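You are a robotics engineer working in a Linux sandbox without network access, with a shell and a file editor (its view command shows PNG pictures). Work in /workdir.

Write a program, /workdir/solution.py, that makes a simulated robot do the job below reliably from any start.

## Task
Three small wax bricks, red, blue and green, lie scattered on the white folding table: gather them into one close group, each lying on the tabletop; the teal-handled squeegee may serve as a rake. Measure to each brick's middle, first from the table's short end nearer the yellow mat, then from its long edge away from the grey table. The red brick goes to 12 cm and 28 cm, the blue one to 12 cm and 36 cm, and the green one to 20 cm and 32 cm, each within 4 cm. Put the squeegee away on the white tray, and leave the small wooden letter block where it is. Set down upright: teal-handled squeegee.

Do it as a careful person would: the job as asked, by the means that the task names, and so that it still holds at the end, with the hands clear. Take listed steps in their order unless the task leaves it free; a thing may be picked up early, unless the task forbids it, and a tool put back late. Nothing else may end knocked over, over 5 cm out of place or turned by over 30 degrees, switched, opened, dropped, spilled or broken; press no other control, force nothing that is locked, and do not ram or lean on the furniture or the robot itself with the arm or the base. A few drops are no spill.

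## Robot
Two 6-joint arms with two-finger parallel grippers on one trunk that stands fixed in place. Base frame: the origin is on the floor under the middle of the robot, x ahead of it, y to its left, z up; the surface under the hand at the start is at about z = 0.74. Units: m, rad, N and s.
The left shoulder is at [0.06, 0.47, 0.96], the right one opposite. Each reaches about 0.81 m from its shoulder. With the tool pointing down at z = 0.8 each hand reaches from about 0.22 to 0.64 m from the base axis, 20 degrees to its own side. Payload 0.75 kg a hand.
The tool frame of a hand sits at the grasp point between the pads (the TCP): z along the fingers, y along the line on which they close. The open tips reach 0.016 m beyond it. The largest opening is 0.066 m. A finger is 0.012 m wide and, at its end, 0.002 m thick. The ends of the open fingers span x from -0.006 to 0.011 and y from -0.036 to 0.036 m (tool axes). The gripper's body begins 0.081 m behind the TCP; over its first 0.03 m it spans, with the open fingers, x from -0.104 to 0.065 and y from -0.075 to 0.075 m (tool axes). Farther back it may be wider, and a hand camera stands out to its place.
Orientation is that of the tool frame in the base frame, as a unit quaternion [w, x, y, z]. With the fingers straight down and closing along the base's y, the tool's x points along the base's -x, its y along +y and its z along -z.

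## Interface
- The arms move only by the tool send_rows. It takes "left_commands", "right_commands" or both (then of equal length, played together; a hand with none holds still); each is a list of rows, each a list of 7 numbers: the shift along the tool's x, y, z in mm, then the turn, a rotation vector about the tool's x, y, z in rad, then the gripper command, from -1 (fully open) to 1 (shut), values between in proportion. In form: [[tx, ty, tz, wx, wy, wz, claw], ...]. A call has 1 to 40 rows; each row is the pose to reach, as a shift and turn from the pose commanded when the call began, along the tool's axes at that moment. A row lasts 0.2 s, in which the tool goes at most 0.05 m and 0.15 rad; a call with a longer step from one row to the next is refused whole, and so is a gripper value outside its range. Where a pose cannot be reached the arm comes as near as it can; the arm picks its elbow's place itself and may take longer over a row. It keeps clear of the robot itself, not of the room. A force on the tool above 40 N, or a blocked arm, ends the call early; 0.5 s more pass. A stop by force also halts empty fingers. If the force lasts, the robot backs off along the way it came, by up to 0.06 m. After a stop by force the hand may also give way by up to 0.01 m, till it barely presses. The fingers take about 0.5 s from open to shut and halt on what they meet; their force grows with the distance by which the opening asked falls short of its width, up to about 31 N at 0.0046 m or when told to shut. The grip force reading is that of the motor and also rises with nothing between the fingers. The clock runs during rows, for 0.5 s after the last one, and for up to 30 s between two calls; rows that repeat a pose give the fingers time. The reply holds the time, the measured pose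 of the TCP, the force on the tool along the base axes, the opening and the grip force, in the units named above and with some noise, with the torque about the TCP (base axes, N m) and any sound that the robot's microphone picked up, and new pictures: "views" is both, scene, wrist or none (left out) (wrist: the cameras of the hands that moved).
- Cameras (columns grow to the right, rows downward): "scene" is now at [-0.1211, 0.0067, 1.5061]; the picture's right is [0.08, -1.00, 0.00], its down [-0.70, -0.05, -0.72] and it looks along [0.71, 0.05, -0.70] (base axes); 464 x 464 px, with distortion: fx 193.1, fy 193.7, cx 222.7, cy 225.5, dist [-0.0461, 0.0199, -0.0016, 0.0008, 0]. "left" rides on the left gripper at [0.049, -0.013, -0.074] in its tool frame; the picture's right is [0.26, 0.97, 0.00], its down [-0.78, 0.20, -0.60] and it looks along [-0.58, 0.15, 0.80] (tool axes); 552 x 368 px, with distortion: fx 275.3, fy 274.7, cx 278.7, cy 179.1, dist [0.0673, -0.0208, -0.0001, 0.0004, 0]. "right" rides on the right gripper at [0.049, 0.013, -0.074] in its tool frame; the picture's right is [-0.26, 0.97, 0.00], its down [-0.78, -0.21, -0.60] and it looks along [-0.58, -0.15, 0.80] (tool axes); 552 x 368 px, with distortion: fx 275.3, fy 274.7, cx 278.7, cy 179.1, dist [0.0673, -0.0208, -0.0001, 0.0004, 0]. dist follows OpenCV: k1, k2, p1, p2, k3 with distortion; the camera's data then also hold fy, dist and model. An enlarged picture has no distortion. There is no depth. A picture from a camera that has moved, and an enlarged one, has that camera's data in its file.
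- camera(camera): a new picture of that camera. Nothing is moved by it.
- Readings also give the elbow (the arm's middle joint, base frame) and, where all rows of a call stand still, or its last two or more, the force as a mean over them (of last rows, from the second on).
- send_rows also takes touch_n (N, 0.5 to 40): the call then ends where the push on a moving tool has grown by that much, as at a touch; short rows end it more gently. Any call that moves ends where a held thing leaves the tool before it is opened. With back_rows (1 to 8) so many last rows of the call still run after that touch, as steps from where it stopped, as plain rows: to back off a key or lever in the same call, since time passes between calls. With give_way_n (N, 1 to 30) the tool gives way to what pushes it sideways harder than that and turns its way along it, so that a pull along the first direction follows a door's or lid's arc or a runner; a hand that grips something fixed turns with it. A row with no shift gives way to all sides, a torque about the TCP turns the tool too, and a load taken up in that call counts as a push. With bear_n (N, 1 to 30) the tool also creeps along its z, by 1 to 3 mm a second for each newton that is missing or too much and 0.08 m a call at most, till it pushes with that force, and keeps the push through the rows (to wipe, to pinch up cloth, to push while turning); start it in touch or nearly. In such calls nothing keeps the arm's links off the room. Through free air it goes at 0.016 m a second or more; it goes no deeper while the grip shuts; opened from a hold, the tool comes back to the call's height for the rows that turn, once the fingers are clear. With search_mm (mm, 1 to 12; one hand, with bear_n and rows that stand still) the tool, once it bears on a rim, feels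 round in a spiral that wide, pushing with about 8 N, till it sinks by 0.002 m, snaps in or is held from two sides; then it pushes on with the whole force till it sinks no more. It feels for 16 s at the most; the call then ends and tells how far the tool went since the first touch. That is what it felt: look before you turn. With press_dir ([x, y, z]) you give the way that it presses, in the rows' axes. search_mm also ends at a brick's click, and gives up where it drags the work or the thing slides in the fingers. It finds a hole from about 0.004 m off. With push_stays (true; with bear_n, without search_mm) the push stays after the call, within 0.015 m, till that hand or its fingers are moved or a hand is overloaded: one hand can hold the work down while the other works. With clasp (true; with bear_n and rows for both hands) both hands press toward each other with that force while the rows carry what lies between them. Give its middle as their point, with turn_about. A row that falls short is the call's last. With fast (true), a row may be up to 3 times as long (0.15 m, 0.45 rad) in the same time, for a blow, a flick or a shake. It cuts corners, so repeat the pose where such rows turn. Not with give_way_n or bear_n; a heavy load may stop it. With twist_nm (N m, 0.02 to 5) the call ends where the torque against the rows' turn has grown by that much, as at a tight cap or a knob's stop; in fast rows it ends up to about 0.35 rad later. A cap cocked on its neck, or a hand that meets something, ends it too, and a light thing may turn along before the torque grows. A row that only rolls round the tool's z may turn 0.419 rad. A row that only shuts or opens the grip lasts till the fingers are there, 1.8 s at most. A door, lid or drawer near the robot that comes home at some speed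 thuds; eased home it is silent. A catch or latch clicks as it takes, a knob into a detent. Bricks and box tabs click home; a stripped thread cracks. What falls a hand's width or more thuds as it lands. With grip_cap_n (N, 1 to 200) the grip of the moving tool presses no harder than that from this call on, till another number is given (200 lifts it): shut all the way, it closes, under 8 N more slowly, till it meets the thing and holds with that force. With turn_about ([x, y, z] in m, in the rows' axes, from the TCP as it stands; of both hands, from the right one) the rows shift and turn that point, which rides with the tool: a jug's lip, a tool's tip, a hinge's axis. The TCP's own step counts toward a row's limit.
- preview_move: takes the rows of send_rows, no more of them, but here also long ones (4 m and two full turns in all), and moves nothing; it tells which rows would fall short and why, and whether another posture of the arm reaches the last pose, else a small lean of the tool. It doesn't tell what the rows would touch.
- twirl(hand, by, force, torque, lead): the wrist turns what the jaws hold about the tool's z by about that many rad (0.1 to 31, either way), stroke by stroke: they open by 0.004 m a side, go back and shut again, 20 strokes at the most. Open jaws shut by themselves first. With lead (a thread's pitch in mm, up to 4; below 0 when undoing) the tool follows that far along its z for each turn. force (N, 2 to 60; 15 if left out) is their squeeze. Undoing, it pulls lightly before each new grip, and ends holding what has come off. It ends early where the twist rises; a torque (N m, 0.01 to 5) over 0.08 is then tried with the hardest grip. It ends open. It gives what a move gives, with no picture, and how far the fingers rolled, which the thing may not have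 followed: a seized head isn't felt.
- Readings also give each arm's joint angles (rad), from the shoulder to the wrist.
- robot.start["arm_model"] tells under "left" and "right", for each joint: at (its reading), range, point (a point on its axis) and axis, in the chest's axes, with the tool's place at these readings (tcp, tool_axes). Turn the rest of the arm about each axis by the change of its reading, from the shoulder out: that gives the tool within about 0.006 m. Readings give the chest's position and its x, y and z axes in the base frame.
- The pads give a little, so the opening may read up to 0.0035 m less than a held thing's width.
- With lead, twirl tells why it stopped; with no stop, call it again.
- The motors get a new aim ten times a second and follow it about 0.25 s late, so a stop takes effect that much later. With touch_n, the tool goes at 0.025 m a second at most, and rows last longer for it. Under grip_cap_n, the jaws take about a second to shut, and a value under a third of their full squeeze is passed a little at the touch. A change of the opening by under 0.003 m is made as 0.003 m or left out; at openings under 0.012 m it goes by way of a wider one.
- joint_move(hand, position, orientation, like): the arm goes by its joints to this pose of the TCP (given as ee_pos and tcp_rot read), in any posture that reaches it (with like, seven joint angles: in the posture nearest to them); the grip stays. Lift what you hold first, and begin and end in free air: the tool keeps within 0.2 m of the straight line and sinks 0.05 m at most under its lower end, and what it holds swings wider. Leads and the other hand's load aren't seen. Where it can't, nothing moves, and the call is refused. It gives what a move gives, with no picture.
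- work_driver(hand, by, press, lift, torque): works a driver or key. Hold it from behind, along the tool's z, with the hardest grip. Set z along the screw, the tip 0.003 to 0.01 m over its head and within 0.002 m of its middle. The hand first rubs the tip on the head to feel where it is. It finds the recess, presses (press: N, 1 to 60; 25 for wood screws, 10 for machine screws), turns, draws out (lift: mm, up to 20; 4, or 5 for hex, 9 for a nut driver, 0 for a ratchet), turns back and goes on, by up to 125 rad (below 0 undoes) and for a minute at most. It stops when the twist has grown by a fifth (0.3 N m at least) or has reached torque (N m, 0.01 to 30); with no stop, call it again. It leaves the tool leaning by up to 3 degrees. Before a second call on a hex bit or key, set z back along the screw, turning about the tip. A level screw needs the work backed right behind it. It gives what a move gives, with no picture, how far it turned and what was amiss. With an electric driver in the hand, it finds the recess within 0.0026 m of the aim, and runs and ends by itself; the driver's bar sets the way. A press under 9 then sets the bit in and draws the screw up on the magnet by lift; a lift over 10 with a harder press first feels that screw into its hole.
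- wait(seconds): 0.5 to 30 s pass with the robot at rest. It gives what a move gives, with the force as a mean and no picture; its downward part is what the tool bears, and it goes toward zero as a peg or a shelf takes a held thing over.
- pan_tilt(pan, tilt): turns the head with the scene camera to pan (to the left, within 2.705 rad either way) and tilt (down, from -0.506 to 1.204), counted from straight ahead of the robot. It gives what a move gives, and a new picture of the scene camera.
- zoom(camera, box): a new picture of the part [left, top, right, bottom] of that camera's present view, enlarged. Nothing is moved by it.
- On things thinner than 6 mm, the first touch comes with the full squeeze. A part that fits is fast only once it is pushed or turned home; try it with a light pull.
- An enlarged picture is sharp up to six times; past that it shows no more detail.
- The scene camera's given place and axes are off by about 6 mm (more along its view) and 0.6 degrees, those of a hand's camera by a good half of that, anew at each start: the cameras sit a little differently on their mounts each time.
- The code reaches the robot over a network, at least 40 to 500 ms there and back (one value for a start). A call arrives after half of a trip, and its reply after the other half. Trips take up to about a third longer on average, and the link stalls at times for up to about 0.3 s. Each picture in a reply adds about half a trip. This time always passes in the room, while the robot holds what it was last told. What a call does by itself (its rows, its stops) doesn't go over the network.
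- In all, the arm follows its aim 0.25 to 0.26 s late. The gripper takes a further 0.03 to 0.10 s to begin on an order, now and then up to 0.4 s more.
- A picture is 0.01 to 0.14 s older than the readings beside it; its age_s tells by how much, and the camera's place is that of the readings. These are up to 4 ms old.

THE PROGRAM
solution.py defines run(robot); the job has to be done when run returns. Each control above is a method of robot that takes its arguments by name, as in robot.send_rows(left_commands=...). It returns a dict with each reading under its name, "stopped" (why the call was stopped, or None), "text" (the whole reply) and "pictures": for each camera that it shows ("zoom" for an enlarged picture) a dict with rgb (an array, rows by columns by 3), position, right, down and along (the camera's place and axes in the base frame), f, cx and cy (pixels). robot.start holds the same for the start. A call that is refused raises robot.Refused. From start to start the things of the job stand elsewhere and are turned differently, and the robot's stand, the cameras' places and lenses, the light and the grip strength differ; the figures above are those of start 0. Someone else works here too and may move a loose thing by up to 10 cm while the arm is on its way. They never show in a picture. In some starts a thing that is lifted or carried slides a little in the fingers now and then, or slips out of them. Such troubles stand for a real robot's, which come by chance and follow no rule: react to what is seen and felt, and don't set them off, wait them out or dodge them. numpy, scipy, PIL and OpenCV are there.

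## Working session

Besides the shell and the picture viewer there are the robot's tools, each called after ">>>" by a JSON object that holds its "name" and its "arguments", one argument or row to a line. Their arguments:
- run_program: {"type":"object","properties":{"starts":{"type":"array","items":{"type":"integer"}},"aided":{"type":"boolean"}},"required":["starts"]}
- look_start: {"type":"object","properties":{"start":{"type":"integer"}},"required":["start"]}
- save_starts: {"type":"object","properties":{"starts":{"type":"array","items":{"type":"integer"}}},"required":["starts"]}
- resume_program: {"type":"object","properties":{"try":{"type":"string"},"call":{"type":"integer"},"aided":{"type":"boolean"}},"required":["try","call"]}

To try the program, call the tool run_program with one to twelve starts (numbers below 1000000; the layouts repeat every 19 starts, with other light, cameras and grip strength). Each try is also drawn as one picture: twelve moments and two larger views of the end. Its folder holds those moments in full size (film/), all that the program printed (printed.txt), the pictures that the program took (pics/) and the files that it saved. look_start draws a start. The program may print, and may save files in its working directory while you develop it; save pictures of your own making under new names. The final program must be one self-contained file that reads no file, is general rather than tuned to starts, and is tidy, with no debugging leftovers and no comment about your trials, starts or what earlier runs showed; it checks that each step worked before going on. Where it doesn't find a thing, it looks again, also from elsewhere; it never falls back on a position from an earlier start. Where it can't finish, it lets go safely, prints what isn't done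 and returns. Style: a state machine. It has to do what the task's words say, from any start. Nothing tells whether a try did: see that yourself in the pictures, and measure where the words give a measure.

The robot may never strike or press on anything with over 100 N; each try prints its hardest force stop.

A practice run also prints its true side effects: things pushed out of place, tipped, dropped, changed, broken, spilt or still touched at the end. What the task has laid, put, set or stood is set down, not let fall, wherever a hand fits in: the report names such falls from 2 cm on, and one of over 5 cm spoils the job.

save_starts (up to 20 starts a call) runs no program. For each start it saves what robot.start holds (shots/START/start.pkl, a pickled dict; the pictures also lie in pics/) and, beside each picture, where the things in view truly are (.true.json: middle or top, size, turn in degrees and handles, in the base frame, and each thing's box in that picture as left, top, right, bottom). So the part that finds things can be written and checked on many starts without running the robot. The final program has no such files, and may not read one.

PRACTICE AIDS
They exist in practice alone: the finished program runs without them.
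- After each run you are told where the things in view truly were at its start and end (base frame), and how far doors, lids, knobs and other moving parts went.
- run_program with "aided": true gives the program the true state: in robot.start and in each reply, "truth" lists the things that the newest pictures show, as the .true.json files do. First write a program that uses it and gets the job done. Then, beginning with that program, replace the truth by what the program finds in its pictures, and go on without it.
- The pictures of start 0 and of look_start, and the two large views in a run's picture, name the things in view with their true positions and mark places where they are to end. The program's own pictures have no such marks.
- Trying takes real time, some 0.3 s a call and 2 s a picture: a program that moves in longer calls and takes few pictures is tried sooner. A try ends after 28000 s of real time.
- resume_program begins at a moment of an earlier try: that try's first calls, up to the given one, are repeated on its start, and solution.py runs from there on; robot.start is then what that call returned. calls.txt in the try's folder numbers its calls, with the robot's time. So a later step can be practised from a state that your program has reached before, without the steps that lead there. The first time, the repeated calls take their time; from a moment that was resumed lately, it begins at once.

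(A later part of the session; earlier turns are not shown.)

```bash
cd /workdir; ls runs/031_start215 runs/031_start215/pics | head -150; cat runs/031_start215/printed.txt; md5sum solution.py
```

```text
runs/031_start215:
calls.txt
film
film.png
pics
printed.txt
solution.py

runs/031_start215/pics:
000_left.json
000_left.png
000_right.json
000_right.png
000_scene.json
000_scene.png
005_scene.json
005_scene.png
006_zoom.json
006_zoom.png
007_zoom.json
007_zoom.png
008_zoom.json
008_zoom.png
013_zoom.json
013_zoom.png
014_right.json
014_right.png
017_right.json
017_right.png
025_right.json
025_right.png
031_zoom.json
031_zoom.png
047_zoom.json
047_zoom.png
051_zoom.json
051_zoom.png
052_left.json
052_left.png
055_left.json
055_left.png
063_left.json
063_left.png
070_zoom.json
070_zoom.png
088_zoom.json
088_zoom.png
092_zoom.json
092_zoom.png
093_right.json
093_right.png
095_right.json
095_right.png
103_right.json
103_right.png
112_zoom.json
112_zoom.png
116_zoom.json
116_zoom.png
117_right.json
117_right.png
119_right.json
119_right.png
127_right.json
127_right.png
133_zoom.json
133_zoom.png
149_zoom.json
149_zoom.png
152_zoom.json
152_zoom.png
153_right.json
153_right.png
156_right.json
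156_right.png
163_right.json
163_right.png
165_right.json
165_right.png
168_right.json
168_right.png
170_right.json
170_right.png
172_right.json
172_right.png
174_right.json
174_right.png
176_right.json
176_right.png
178_right.json
178_right.png
181_right.json
181_right.png
183_right.json
183_right.png
185_right.json
185_right.png
187_right.json
187_right.png
188_zoom.json
188_zoom.png
200_zoom.json
200_zoom.png
207_zoom.json
207_zoom.png
211_zoom.json
211_zoom.png
212_left.json
212_left.png
214_left.json
214_left.png
221_left.json
221_left.png
227_zoom.json
227_zoom.png
232_zoom.json
232_zoom.png
236_zoom.json
236_zoom.png
237_left.json
237_left.png
239_left.json
239_left.png
246_left.json
246_left.png
249_left.json
249_left.png
250_zoom.json
250_zoom.png
262_zoom.json
262_zoom.png
268_zoom.json
268_zoom.png
273_right.json
273_right.png
275_right.json
275_right.png
282_right.json
282_right.png
284_right.json
284_right.png
286_right.json
286_right.png
289_right.json
289_right.png
293_zoom.json
293_zoom.png
296_zoom.json
296_zoom.png
297_left.json
Not done: the squeegee is not in its place.
38682c74ae9c11f0acf47cebaf368ee8  solution.py
```

```bash
cd /workdir; cat p4_job.py
```

```text
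# ------------------------------------------------------------------- the job

class Job:
    """The state machine: each state is a method that returns the next one."""

    TO_MOVE = BRICKS + ("squeegee",)
    TO_FIND = ("tray", "block") + TO_MOVE
    MOST_ATTEMPTS, MOST_SEARCHES, MOST_DETOURS = 10, 2, 3
    TRAVEL_Z = 0.96

    def __init__(self, robot):
        self.robot = robot
        self.arms = [Arm(robot, side) for side in ("left", "right")]
        self.overview = self.table = self.mend = self.planner = self.plan = None
        self.things = {}
        self.offset = np.zeros(3)  # from where the scene camera sees a thing to where the arm's readings put it
        self.attempts, self.searches = Counter(), Counter()

    def run(self):
        state = self.find_table
        while state:
            try:
                state = state()
            except self.robot.Refused:
                state = self.give_up

    # -- looking

    def zoom(self, points):
        box = self.overview.box_round(points)
        return View(self.robot.zoom(camera="scene", box=box)["pictures"]["zoom"], self.mend)

    def work_area(self):
        return self.zoom(self.table.patch(0.0, 0.8))

    def close_up(self, place):
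        return self.zoom(place + box_points((0.3, 0.3, 0.08), 0.0))

    def hand_view(self, arm):
        return View(self.robot.camera(camera=arm.side)["pictures"][arm.side])

    def other_views(self):
        """Close-ups of the table, then the hands' cameras looking across it from either side."""
        for along, across in product((0.2, 0.45, 0.7), (0.12, 0.37, 0.62)):
            yield self.close_up(self.table.point(along, across)), SCENE_SPREAD
        for arm in self.arms:
            side = np.sign(arm.shoulder[1])
            for x, y, heading in ((0.28, 0.3, -1.5), (0.42, 0.25, -1.0), (0.35, 0.2, 0.0)):
                if self.go(arm, np.array([x, side * y, self.TRAVEL_Z + 0.02]), tool_axes(side * heading)):
                    yield self.hand_view(arm), HAND_SPREAD
            self.park(arm)

    def on_table(self, place):
        along, across, _ = self.table.measure(place)
        return -0.02 < along < 0.88 and -0.05 < across < Table.WIDTH

    def locate(self, view, name, spread=SCENE_SPREAD):
        if name == "tray":
            return find_tray(view, self.table, self.things.get(name))
        thing = find_thing(view, name, self.on_table, spread)
        if thing and self.planner.over_tray(thing.pos):
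            thing = find_thing(view, name, self.on_table, spread, TABLE_Z + TRAY_FLOOR)
        if thing and name == "block" and thing.unseen > 0.3:  # the squeegee's blade has the block's colour
            return None
        return thing

    def missing(self):
        return [name for name in self.TO_FIND if name not in self.things and self.searches[name] < self.MOST_SEARCHES]

    def glance(self, held=None):
        """Look past the arm for things that have been moved, and note their new places."""
        view, moved = self.work_area(), False
        for name, thing in self.things.items():
            if name == "tray" or (name != held and has_left(view, thing, self.on_table)):
                seen = self.locate(view, name)
                if seen and flat_distance(seen.pos, thing.pos) > 0.012:
                    self.things[name], moved = seen, True
        return moved

    def disturbed(self):
        """Whether things have been moved since the plan was made; after two vain approaches the hand's camera alone decides."""
        return self.planner.tried(self.plan.thing.name) <= 2 and self.glance()

    def sight(self, arm, thing, doubt):
        """The thing as the hand's camera sees it, in the frame of that arm's readings; None if it isn't as expected."""
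        floor = thing.pos[2] - thing.height / 2
        seen = find_thing(self.hand_view(arm), thing.name, lambda place: flat_distance(place, thing.pos) < 0.12, HAND_SPREAD, floor)
        if not seen or seen.tipped != thing.tipped:
            return None
        if seen.rot[:, 0] @ thing.rot[:, 0] < 0:
            seen.rot = seen.rot @ HALF_TURN
        return seen if flat_distance(seen.pos, thing.pos) < doubt and abs(wrap(seen.heading - thing.heading)) < 0.3 else None

    def slid_by(self, grip):
        """Look at the thing in the fingers and update the grip; how far it has slid down."""
        pos, rot = grip.held()
        held = refit(self.hand_view(grip.arm), grip.name, [(pos - drop * UP, rot) for drop in (0, 0.015, 0.03, 0.045)], HELD_SPREAD)
        if not held:
            return 0.0
        before, grip.pos = grip.pos, held.rot.T @ (grip.arm.pos - held.pos)
        if not grip.back:  # held by its end it may droop, and the table levels it again
            grip.rot = held.rot.T @ grip.arm.rot
        return grip.pos[2] - before[2]

    def as_set_down(self):
        """The thing between the fingers as the scene camera sees it, or None."""
        target = self.plan.target
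        return refit(self.close_up(target.pos), target.name, [(target.pos + 0.003 * UP, target.rot)], SET_DOWN_SPREAD)

    # -- moving

    def go(self, arm, pos, rot, pace=0.04):
        """A move through free air, taken up again where the joints' friction has stopped it."""
        return any(arm.move(pos, rot, pace) for _ in range(3))

    def park(self, arm):
        home = np.array([0.34, arm.shoulder[1], 1.02])
        if np.linalg.norm(arm.pos - home) < 0.03:
            return
        if arm.pos[2] < 0.85:
            self.go(arm, arm.drawn_in(arm.pos - 0.03 * arm.rot[:, 2] + 0.05 * UP, arm.rot), arm.rot, 0.025)
        if arm.pos[2] < self.TRAVEL_Z:
            rot = tool_axes(heading_of(-arm.rot[:, 0]))
            self.go(arm, arm.drawn_in(np.r_[arm.pos[:2], self.TRAVEL_Z], rot), rot)
        arm.claw = -1.0
        self.go(arm, home, tool_axes(0.0))

    def hover(self, arm, pos, rot):
        """From the parked pose to a pose over the table."""
        upright = tool_axes(heading_of(-rot[:, 0]))
        return (self.go(arm, arm.drawn_in(np.r_[pos[:2], self.TRAVEL_Z], upright), upright)
                and self.go(arm, arm.drawn_in(pos, rot), rot))

    def holding(self):
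        return -0.006 < self.plan.arm.opening - self.plan.thing.size[1] < 0.004

    def done(self, name):
        thing = self.things.get(name)
        if not thing or thing.tipped or (name == "squeegee" and "tray" not in self.things):
            return False
        return flat_distance(thing.pos, self.planner.goal(name)) < (0.024 if name in BRICKS else 0.012)

    # -- states

    def find_table(self):
        for arm in self.arms:
            self.park(arm)
        for pan, tilt in ((0.0, 0.9), (0.1, 0.8), (-0.1, 0.95)):
            self.overview = View(self.robot.pan_tilt(pan=pan, tilt=tilt)["pictures"]["scene"])
            sketch = sketch_table(self.overview)
            fit = sketch and fit_table(self.zoom, sketch)
            if fit:
                self.table, self.mend = fit
                self.planner = Planner(self.arms, self.table, self.things)
                return self.survey
        return self.finish

    def survey(self):
        """With the hands clear, see where everything is; this also checks the last move."""
        for arm in self.arms:
            self.park(arm)
        view = self.work_area()
        for name in self.TO_FIND:
            before, seen = self.things.get(name), self.locate(view, name)
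            if before and seen and flat_distance(before.pos, seen.pos) > 0.02:
                self.planner.forgive(name)
            if seen:
                self.things[name] = seen
            elif name != "block":
                self.things.pop(name, None)
        return self.search if self.missing() else self.choose

    def search(self):
        """Look from nearer and from elsewhere for what the survey didn't find."""
        for view, spread in self.other_views():
            for name in self.missing():
                seen = self.locate(view, name, spread)
                if seen:
                    self.things[name] = seen
            if not self.missing():
                break
        self.searches.update(self.missing())
        for arm in self.arms:
            self.park(arm)
        return self.choose

    def choose(self):
        pending = [name for name in self.TO_MOVE if name in self.things and not self.done(name) and self.attempts[name] < self.MOST_ATTEMPTS]
        name, self.plan = self.planner.next_plan(pending)
        if not self.plan:
            return self.finish
        self.attempts[name] += 1
        self.planner.failures[self.plan.key] += 1
        return self.reach if isinstance(self.plan, Carry) else self.touch

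    def reach(self):
        """Bring the open fingers round the thing, steering by the hand's camera."""
        grip, arm, thing = self.plan.grip, self.plan.arm, self.plan.thing
        far, near = (0.12, 0.075) if thing.name == "squeegee" else (0.10, 0.045)
        pos, rot = grip.tool(thing.pos, thing.rot)
        if not self.hover(arm, pos - far * rot[:, 2], rot) or self.disturbed():
            return self.survey
        for back, doubt in ((near, 0.05), (0.012, 0.02)):
            thing = self.sight(arm, thing, doubt)
            if not thing:
                return self.survey
            pos, rot = grip.tool(thing.pos, thing.rot)
            if not arm.settle(arm.drawn_in(pos - back * rot[:, 2], rot, strained=True), rot, 0.02):
                return self.survey
        if arm.touch_down(0.012, rot[:, 2]):
            arm.ease_off(0.002)
        self.offset = (thing.pos - self.plan.thing.pos) * [1, 1, 0.5]
        return self.grip

    def grip(self):
        self.plan.arm.set_opening(0.0)
        if not self.holding():
            return self.let_go
        self.slid_by(self.plan.grip)
        return self.carry

    def carry(self):
        """Take the thing to over its target, watching that it stays in the fingers and that the place is still free."""
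        plan, grip, arm = self.plan, self.plan.grip, self.plan.arm
        watched, may_divert = grip.name == "squeegee", plan.detours < self.MOST_DETOURS
        route = self.planner.route(grip, (arm.pos - self.offset, arm.rot), grip.tool(plan.target.pos, plan.target.rot), 0.04 if watched else 1)
        if route is None:
            return self.put_down_here
        for pos, rot in route:
            pos = arm.drawn_in(pos + self.offset, rot, strained=True)
            any(arm.move(pos, rot, 0.02) or not self.holding() for _ in range(3))
            if not self.holding():
                return self.survey
            if watched and self.slid_by(grip) > 0.012 and may_divert:
                self.planner.retarget(plan, self.offset, give_up=True)
                return self.carry
        if self.glance(grip.name) and may_divert:
            self.planner.retarget(plan, self.offset, give_up=False)
            return self.carry
        return self.set_down

    def put_down_here(self):
        self.plan.arm.touch_down(0.15)
        return self.let_go

    def set_down(self):
        """Lower the thing until the table or the tray bears it."""
        plan, arm = self.plan, self.plan.arm
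        pos, rot = plan.grip.tool(plan.target.pos + self.offset, plan.target.rot)
        self.go(arm, arm.drawn_in(pos + 0.012 * UP, rot, strained=True), rot, 0.012)
        landed = self.holding() and arm.touch_down(0.045)
        if not self.holding():
            return self.survey
        if not landed:
            return self.put_down_here
        if plan.stroke:
            return self.rake
        return self.centre if plan.final and plan.thing.name == "squeegee" else self.let_go

    def rake(self):
        """Sweep the blade just over the table, then take the squeegee back."""
        plan, arm = self.plan, self.plan.arm
        height = arm.pos[2] + 0.002
        arm.ease_off(0.002)
        for pose in plan.stroke:
            pos, rot = plan.grip.tool(pose.pos + self.offset, pose.rot)
            if not (arm.move(arm.drawn_in(np.r_[pos[:2], height], rot, strained=True), rot, 0.012) and self.holding()):
                break
        self.glance(plan.thing.name)
        self.planner.set_aside(plan, plan.thing.pos, plan.thing.rot)
        return self.carry

    def centre(self):
        """Shift the squeegee until its blade stands clear of the tray's rim."""
        arm = self.plan.arm
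        for _ in range(3):
            seen = self.as_set_down()
            if not seen:
                break
            shift = (self.things["tray"].pos - seen.foot) * [1, 1, 0]
            if np.linalg.norm(shift) < 0.004:
                break
            arm.ease_off(0.011)
            arm.move(arm.drawn_in(arm.pos + shift, arm.aim[1], strained=True), arm.aim[1])
            arm.touch_down(0.03)
        return self.let_go

    def let_go(self):
        """Open the fingers; a squeegee that then leans is caught and set again."""
        plan, arm = self.plan, self.plan.arm
        watched = plan.thing.name == "squeegee" and self.holding()
        arm.ease_off()
        arm.set_opening(plan.thing.size[1] + 0.022)
        seen = watched and plan.detours < self.MOST_DETOURS and self.as_set_down()
        if seen and seen.tilt > 0.16:
            plan.detours += 1
            arm.set_opening(0.0)
            return self.centre if plan.final else self.let_go
        arm.move(arm.pos - 0.008 * arm.rot[:, 2], arm.aim[1], 0.012, in_touch=True)
        return self.survey

    def touch(self):
        """Set the shut fingertips on a brick, steering by the hand's camera."""
        plan, arm, thing = self.plan, self.plan.arm, self.plan.thing
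        way_in = plan.aim_at(thing)[1][:, 2]
        (pos,), (rot,), _ = plan.tool([thing.pos + plan.spot - 0.09 * way_in])
        if not self.hover(arm, pos, rot) or self.disturbed():
            return self.survey
        for back, height, doubt in ((0.04, 0.005, 0.05), (0.0, 0.01, 0.02)):
            thing = self.sight(arm, thing, doubt)
            if not thing or not np.isfinite(plan.aim_at(thing)[2]):
                return self.survey
            (pos,), (rot,), _ = plan.tool([thing.pos + plan.spot - back * way_in + height * UP])
            if not back:
                arm.set_opening(0.0)
            if not self.go(arm, arm.drawn_in(pos, rot, strained=True), rot, 0.02):
                return self.survey
        self.offset = thing.pos - plan.thing.pos
        return self.slide if arm.touch_down(0.03) else self.survey

    def slide(self):
        """Draw the brick over the table under the fingertips."""
        plan, arm = self.plan, self.plan.arm
        shares = np.linspace(0, 1, int(np.linalg.norm(plan.shift) / 0.05) + 2)[1:]
        for pos, rot, strain in zip(*plan.tool(plan.thing.pos + plan.spot + self.offset + np.outer(shares, plan.shift))):
            press = np.interp(flat_distance(pos, arm.shoulder), (0.4, 0.6), (0.004, 0.008))
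            if not (np.isfinite(strain) and arm.move(np.r_[pos[:2], arm.pos[2] - press], rot, 0.012, in_touch=True)):
                break
        arm.ease_off(0.015)
        return self.survey

    def give_up(self):
        """Set down what is held before stopping."""
        if isinstance(self.plan, Carry) and self.holding():
            self.plan.arm.touch_down(0.15)
            self.plan.arm.ease_off()
            self.plan.arm.set_opening(Arm.FULL_OPENING)
        return self.finish

    def finish(self):
        for arm in self.arms:
            self.park(arm)
        for name in self.TO_MOVE:
            if not self.done(name):
                print(f"Not done: the {name} is not in its place.")
        return None


def run(robot):
    Job(robot).run()
```

View /workdir/runs/031_start215/film.png

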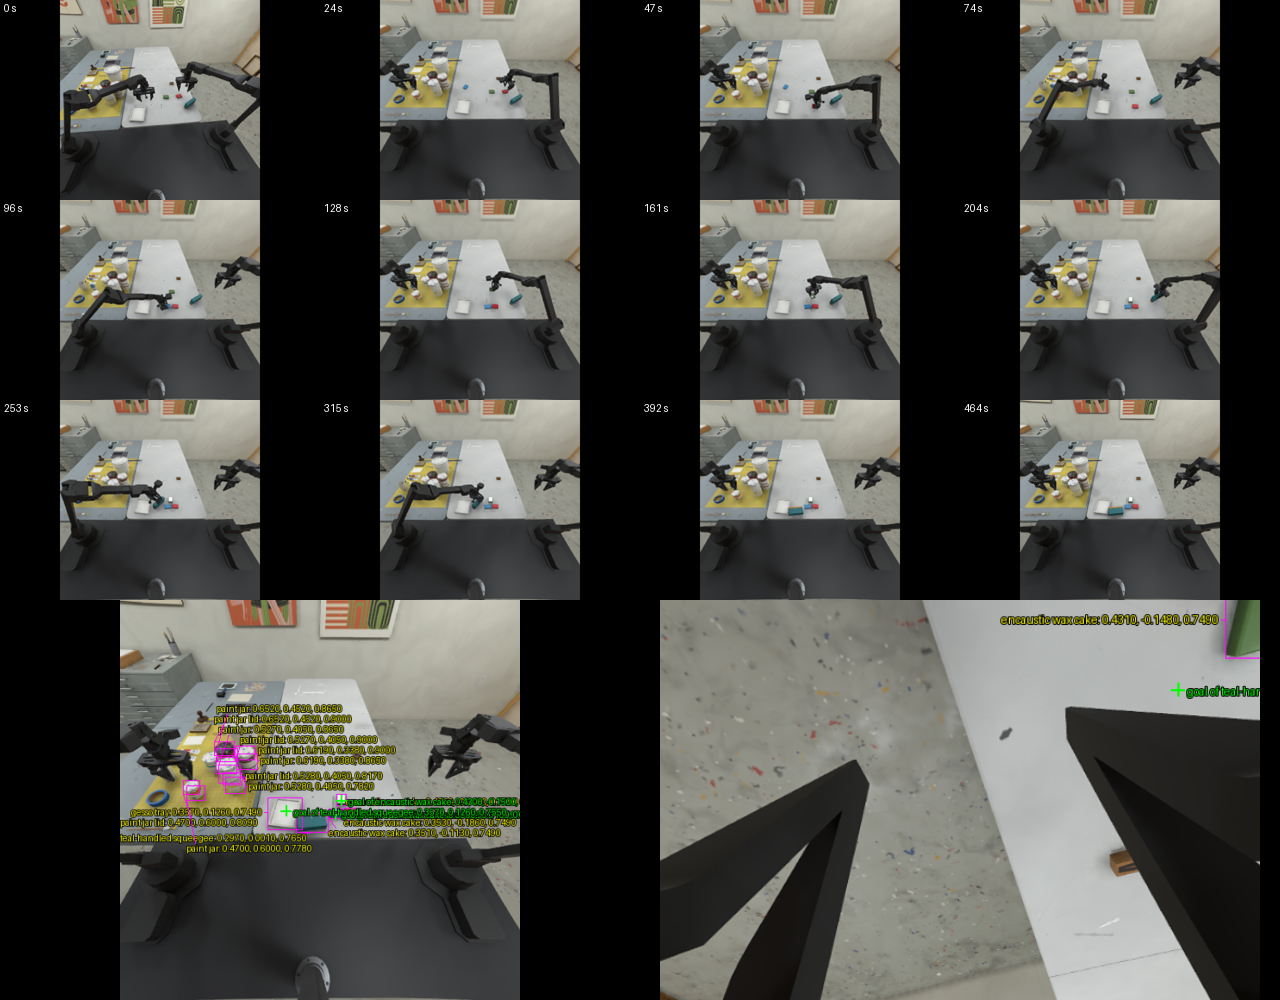

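```bash
cd /workdir; sed -n 195,305p runs/031_start215/calls.txt | cut -c1-220
```

```text
195 270.1 s zoom
196 271.4 s send_rows
197 273.0 s send_rows
198 274.8 s send_rows
199 278.0 s send_rows
200 278.3 s zoom
201 283.4 s send_rows
202 284.9 s send_rows
203 285.3 s zoom
204 286.6 s camera
205 288.2 s send_rows
206 288.5 s camera
207 290.4 s send_rows
208 291.4 s send_rows
209 292.4 s send_rows
210 293.5 s send_rows
211 294.5 s send_rows
212 296.1 s send_rows
213 296.4 s camera
214 298.4 s send_rows
215 298.7 s camera
216 299.3 s zoom
217 301.6 s send_rows
218 302.8 s send_rows
219 303.9 s send_rows
220 304.9 s send_rows
221 305.9 s send_rows
222 306.9 s send_rows
223 308.0 s send_rows
224 309.0 s send_rows
225 310.1 s send_rows
226 311.1 s send_rows
227 313.4 s send_rows
228 313.7 s zoom
229 314.9 s send_rows
230 316.6 s send_rows
231 318.1 s send_rows
232 321.4 s send_rows
233 321.7 s zoom
234 329.0 s send_rows
235 331.4 s send_rows
236 334.4 s send_rows
237 334.7 s camera
238 336.4 s send_rows
239 336.7 s camera
240 338.7 s send_rows
241 339.7 s send_rows
242 340.7 s send_rows
243 341.8 s send_rows
244 342.8 s send_rows
245 344.2 s send_rows
246 344.5 s camera
247 346.5 s send_rows
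248 346.8 s camera
249 349.8 s send_rows
250 350.1 s camera
251 352.2 s send_rows
252 352.5 s camera
253 355.1 s send_rows
254 356.7 s send_rows
255 361.2 s send_rows
256 361.5 s zoom
257 367.9 s send_rows
258 369.3 s send_rows
259 369.7 s zoom
260 370.9 s camera
261 372.5 s send_rows
262 376.8 s send_rows
263 377.1 s zoom
264 383.1 s send_rows
265 384.3 s send_rows
266 384.6 s zoom
267 385.9 s camera
268 387.7 s send_rows
269 391.9 s send_rows
270 392.2 s zoom
271 398.6 s send_rows
272 400.7 s send_rows
273 401.0 s camera
274 403.3 s send_rows
275 407.5 s send_rows
276 407.8 s zoom
277 415.3 s send_rows
278 416.7 s send_rows
279 417.0 s camera
280 419.4 s send_rows
281 419.7 s camera
282 421.4 s send_rows
283 426.2 s send_rows
284 427.3 s send_rows
285 427.6 s zoom
286 435.3 s send_rows
287 436.7 s send_rows
288 437.0 s camera
289 439.6 s send_rows
290 439.9 s camera
291 442.4 s send_rows
292 447.2 s send_rows
293 448.2 s send_rows
294 448.6 s zoom
295 455.8 s send_rows
296 457.3 s send_rows
297 457.6 s camera
298 459.4 s send_rows
299 463.6 s send_rows
300 464.0 s zoom
```

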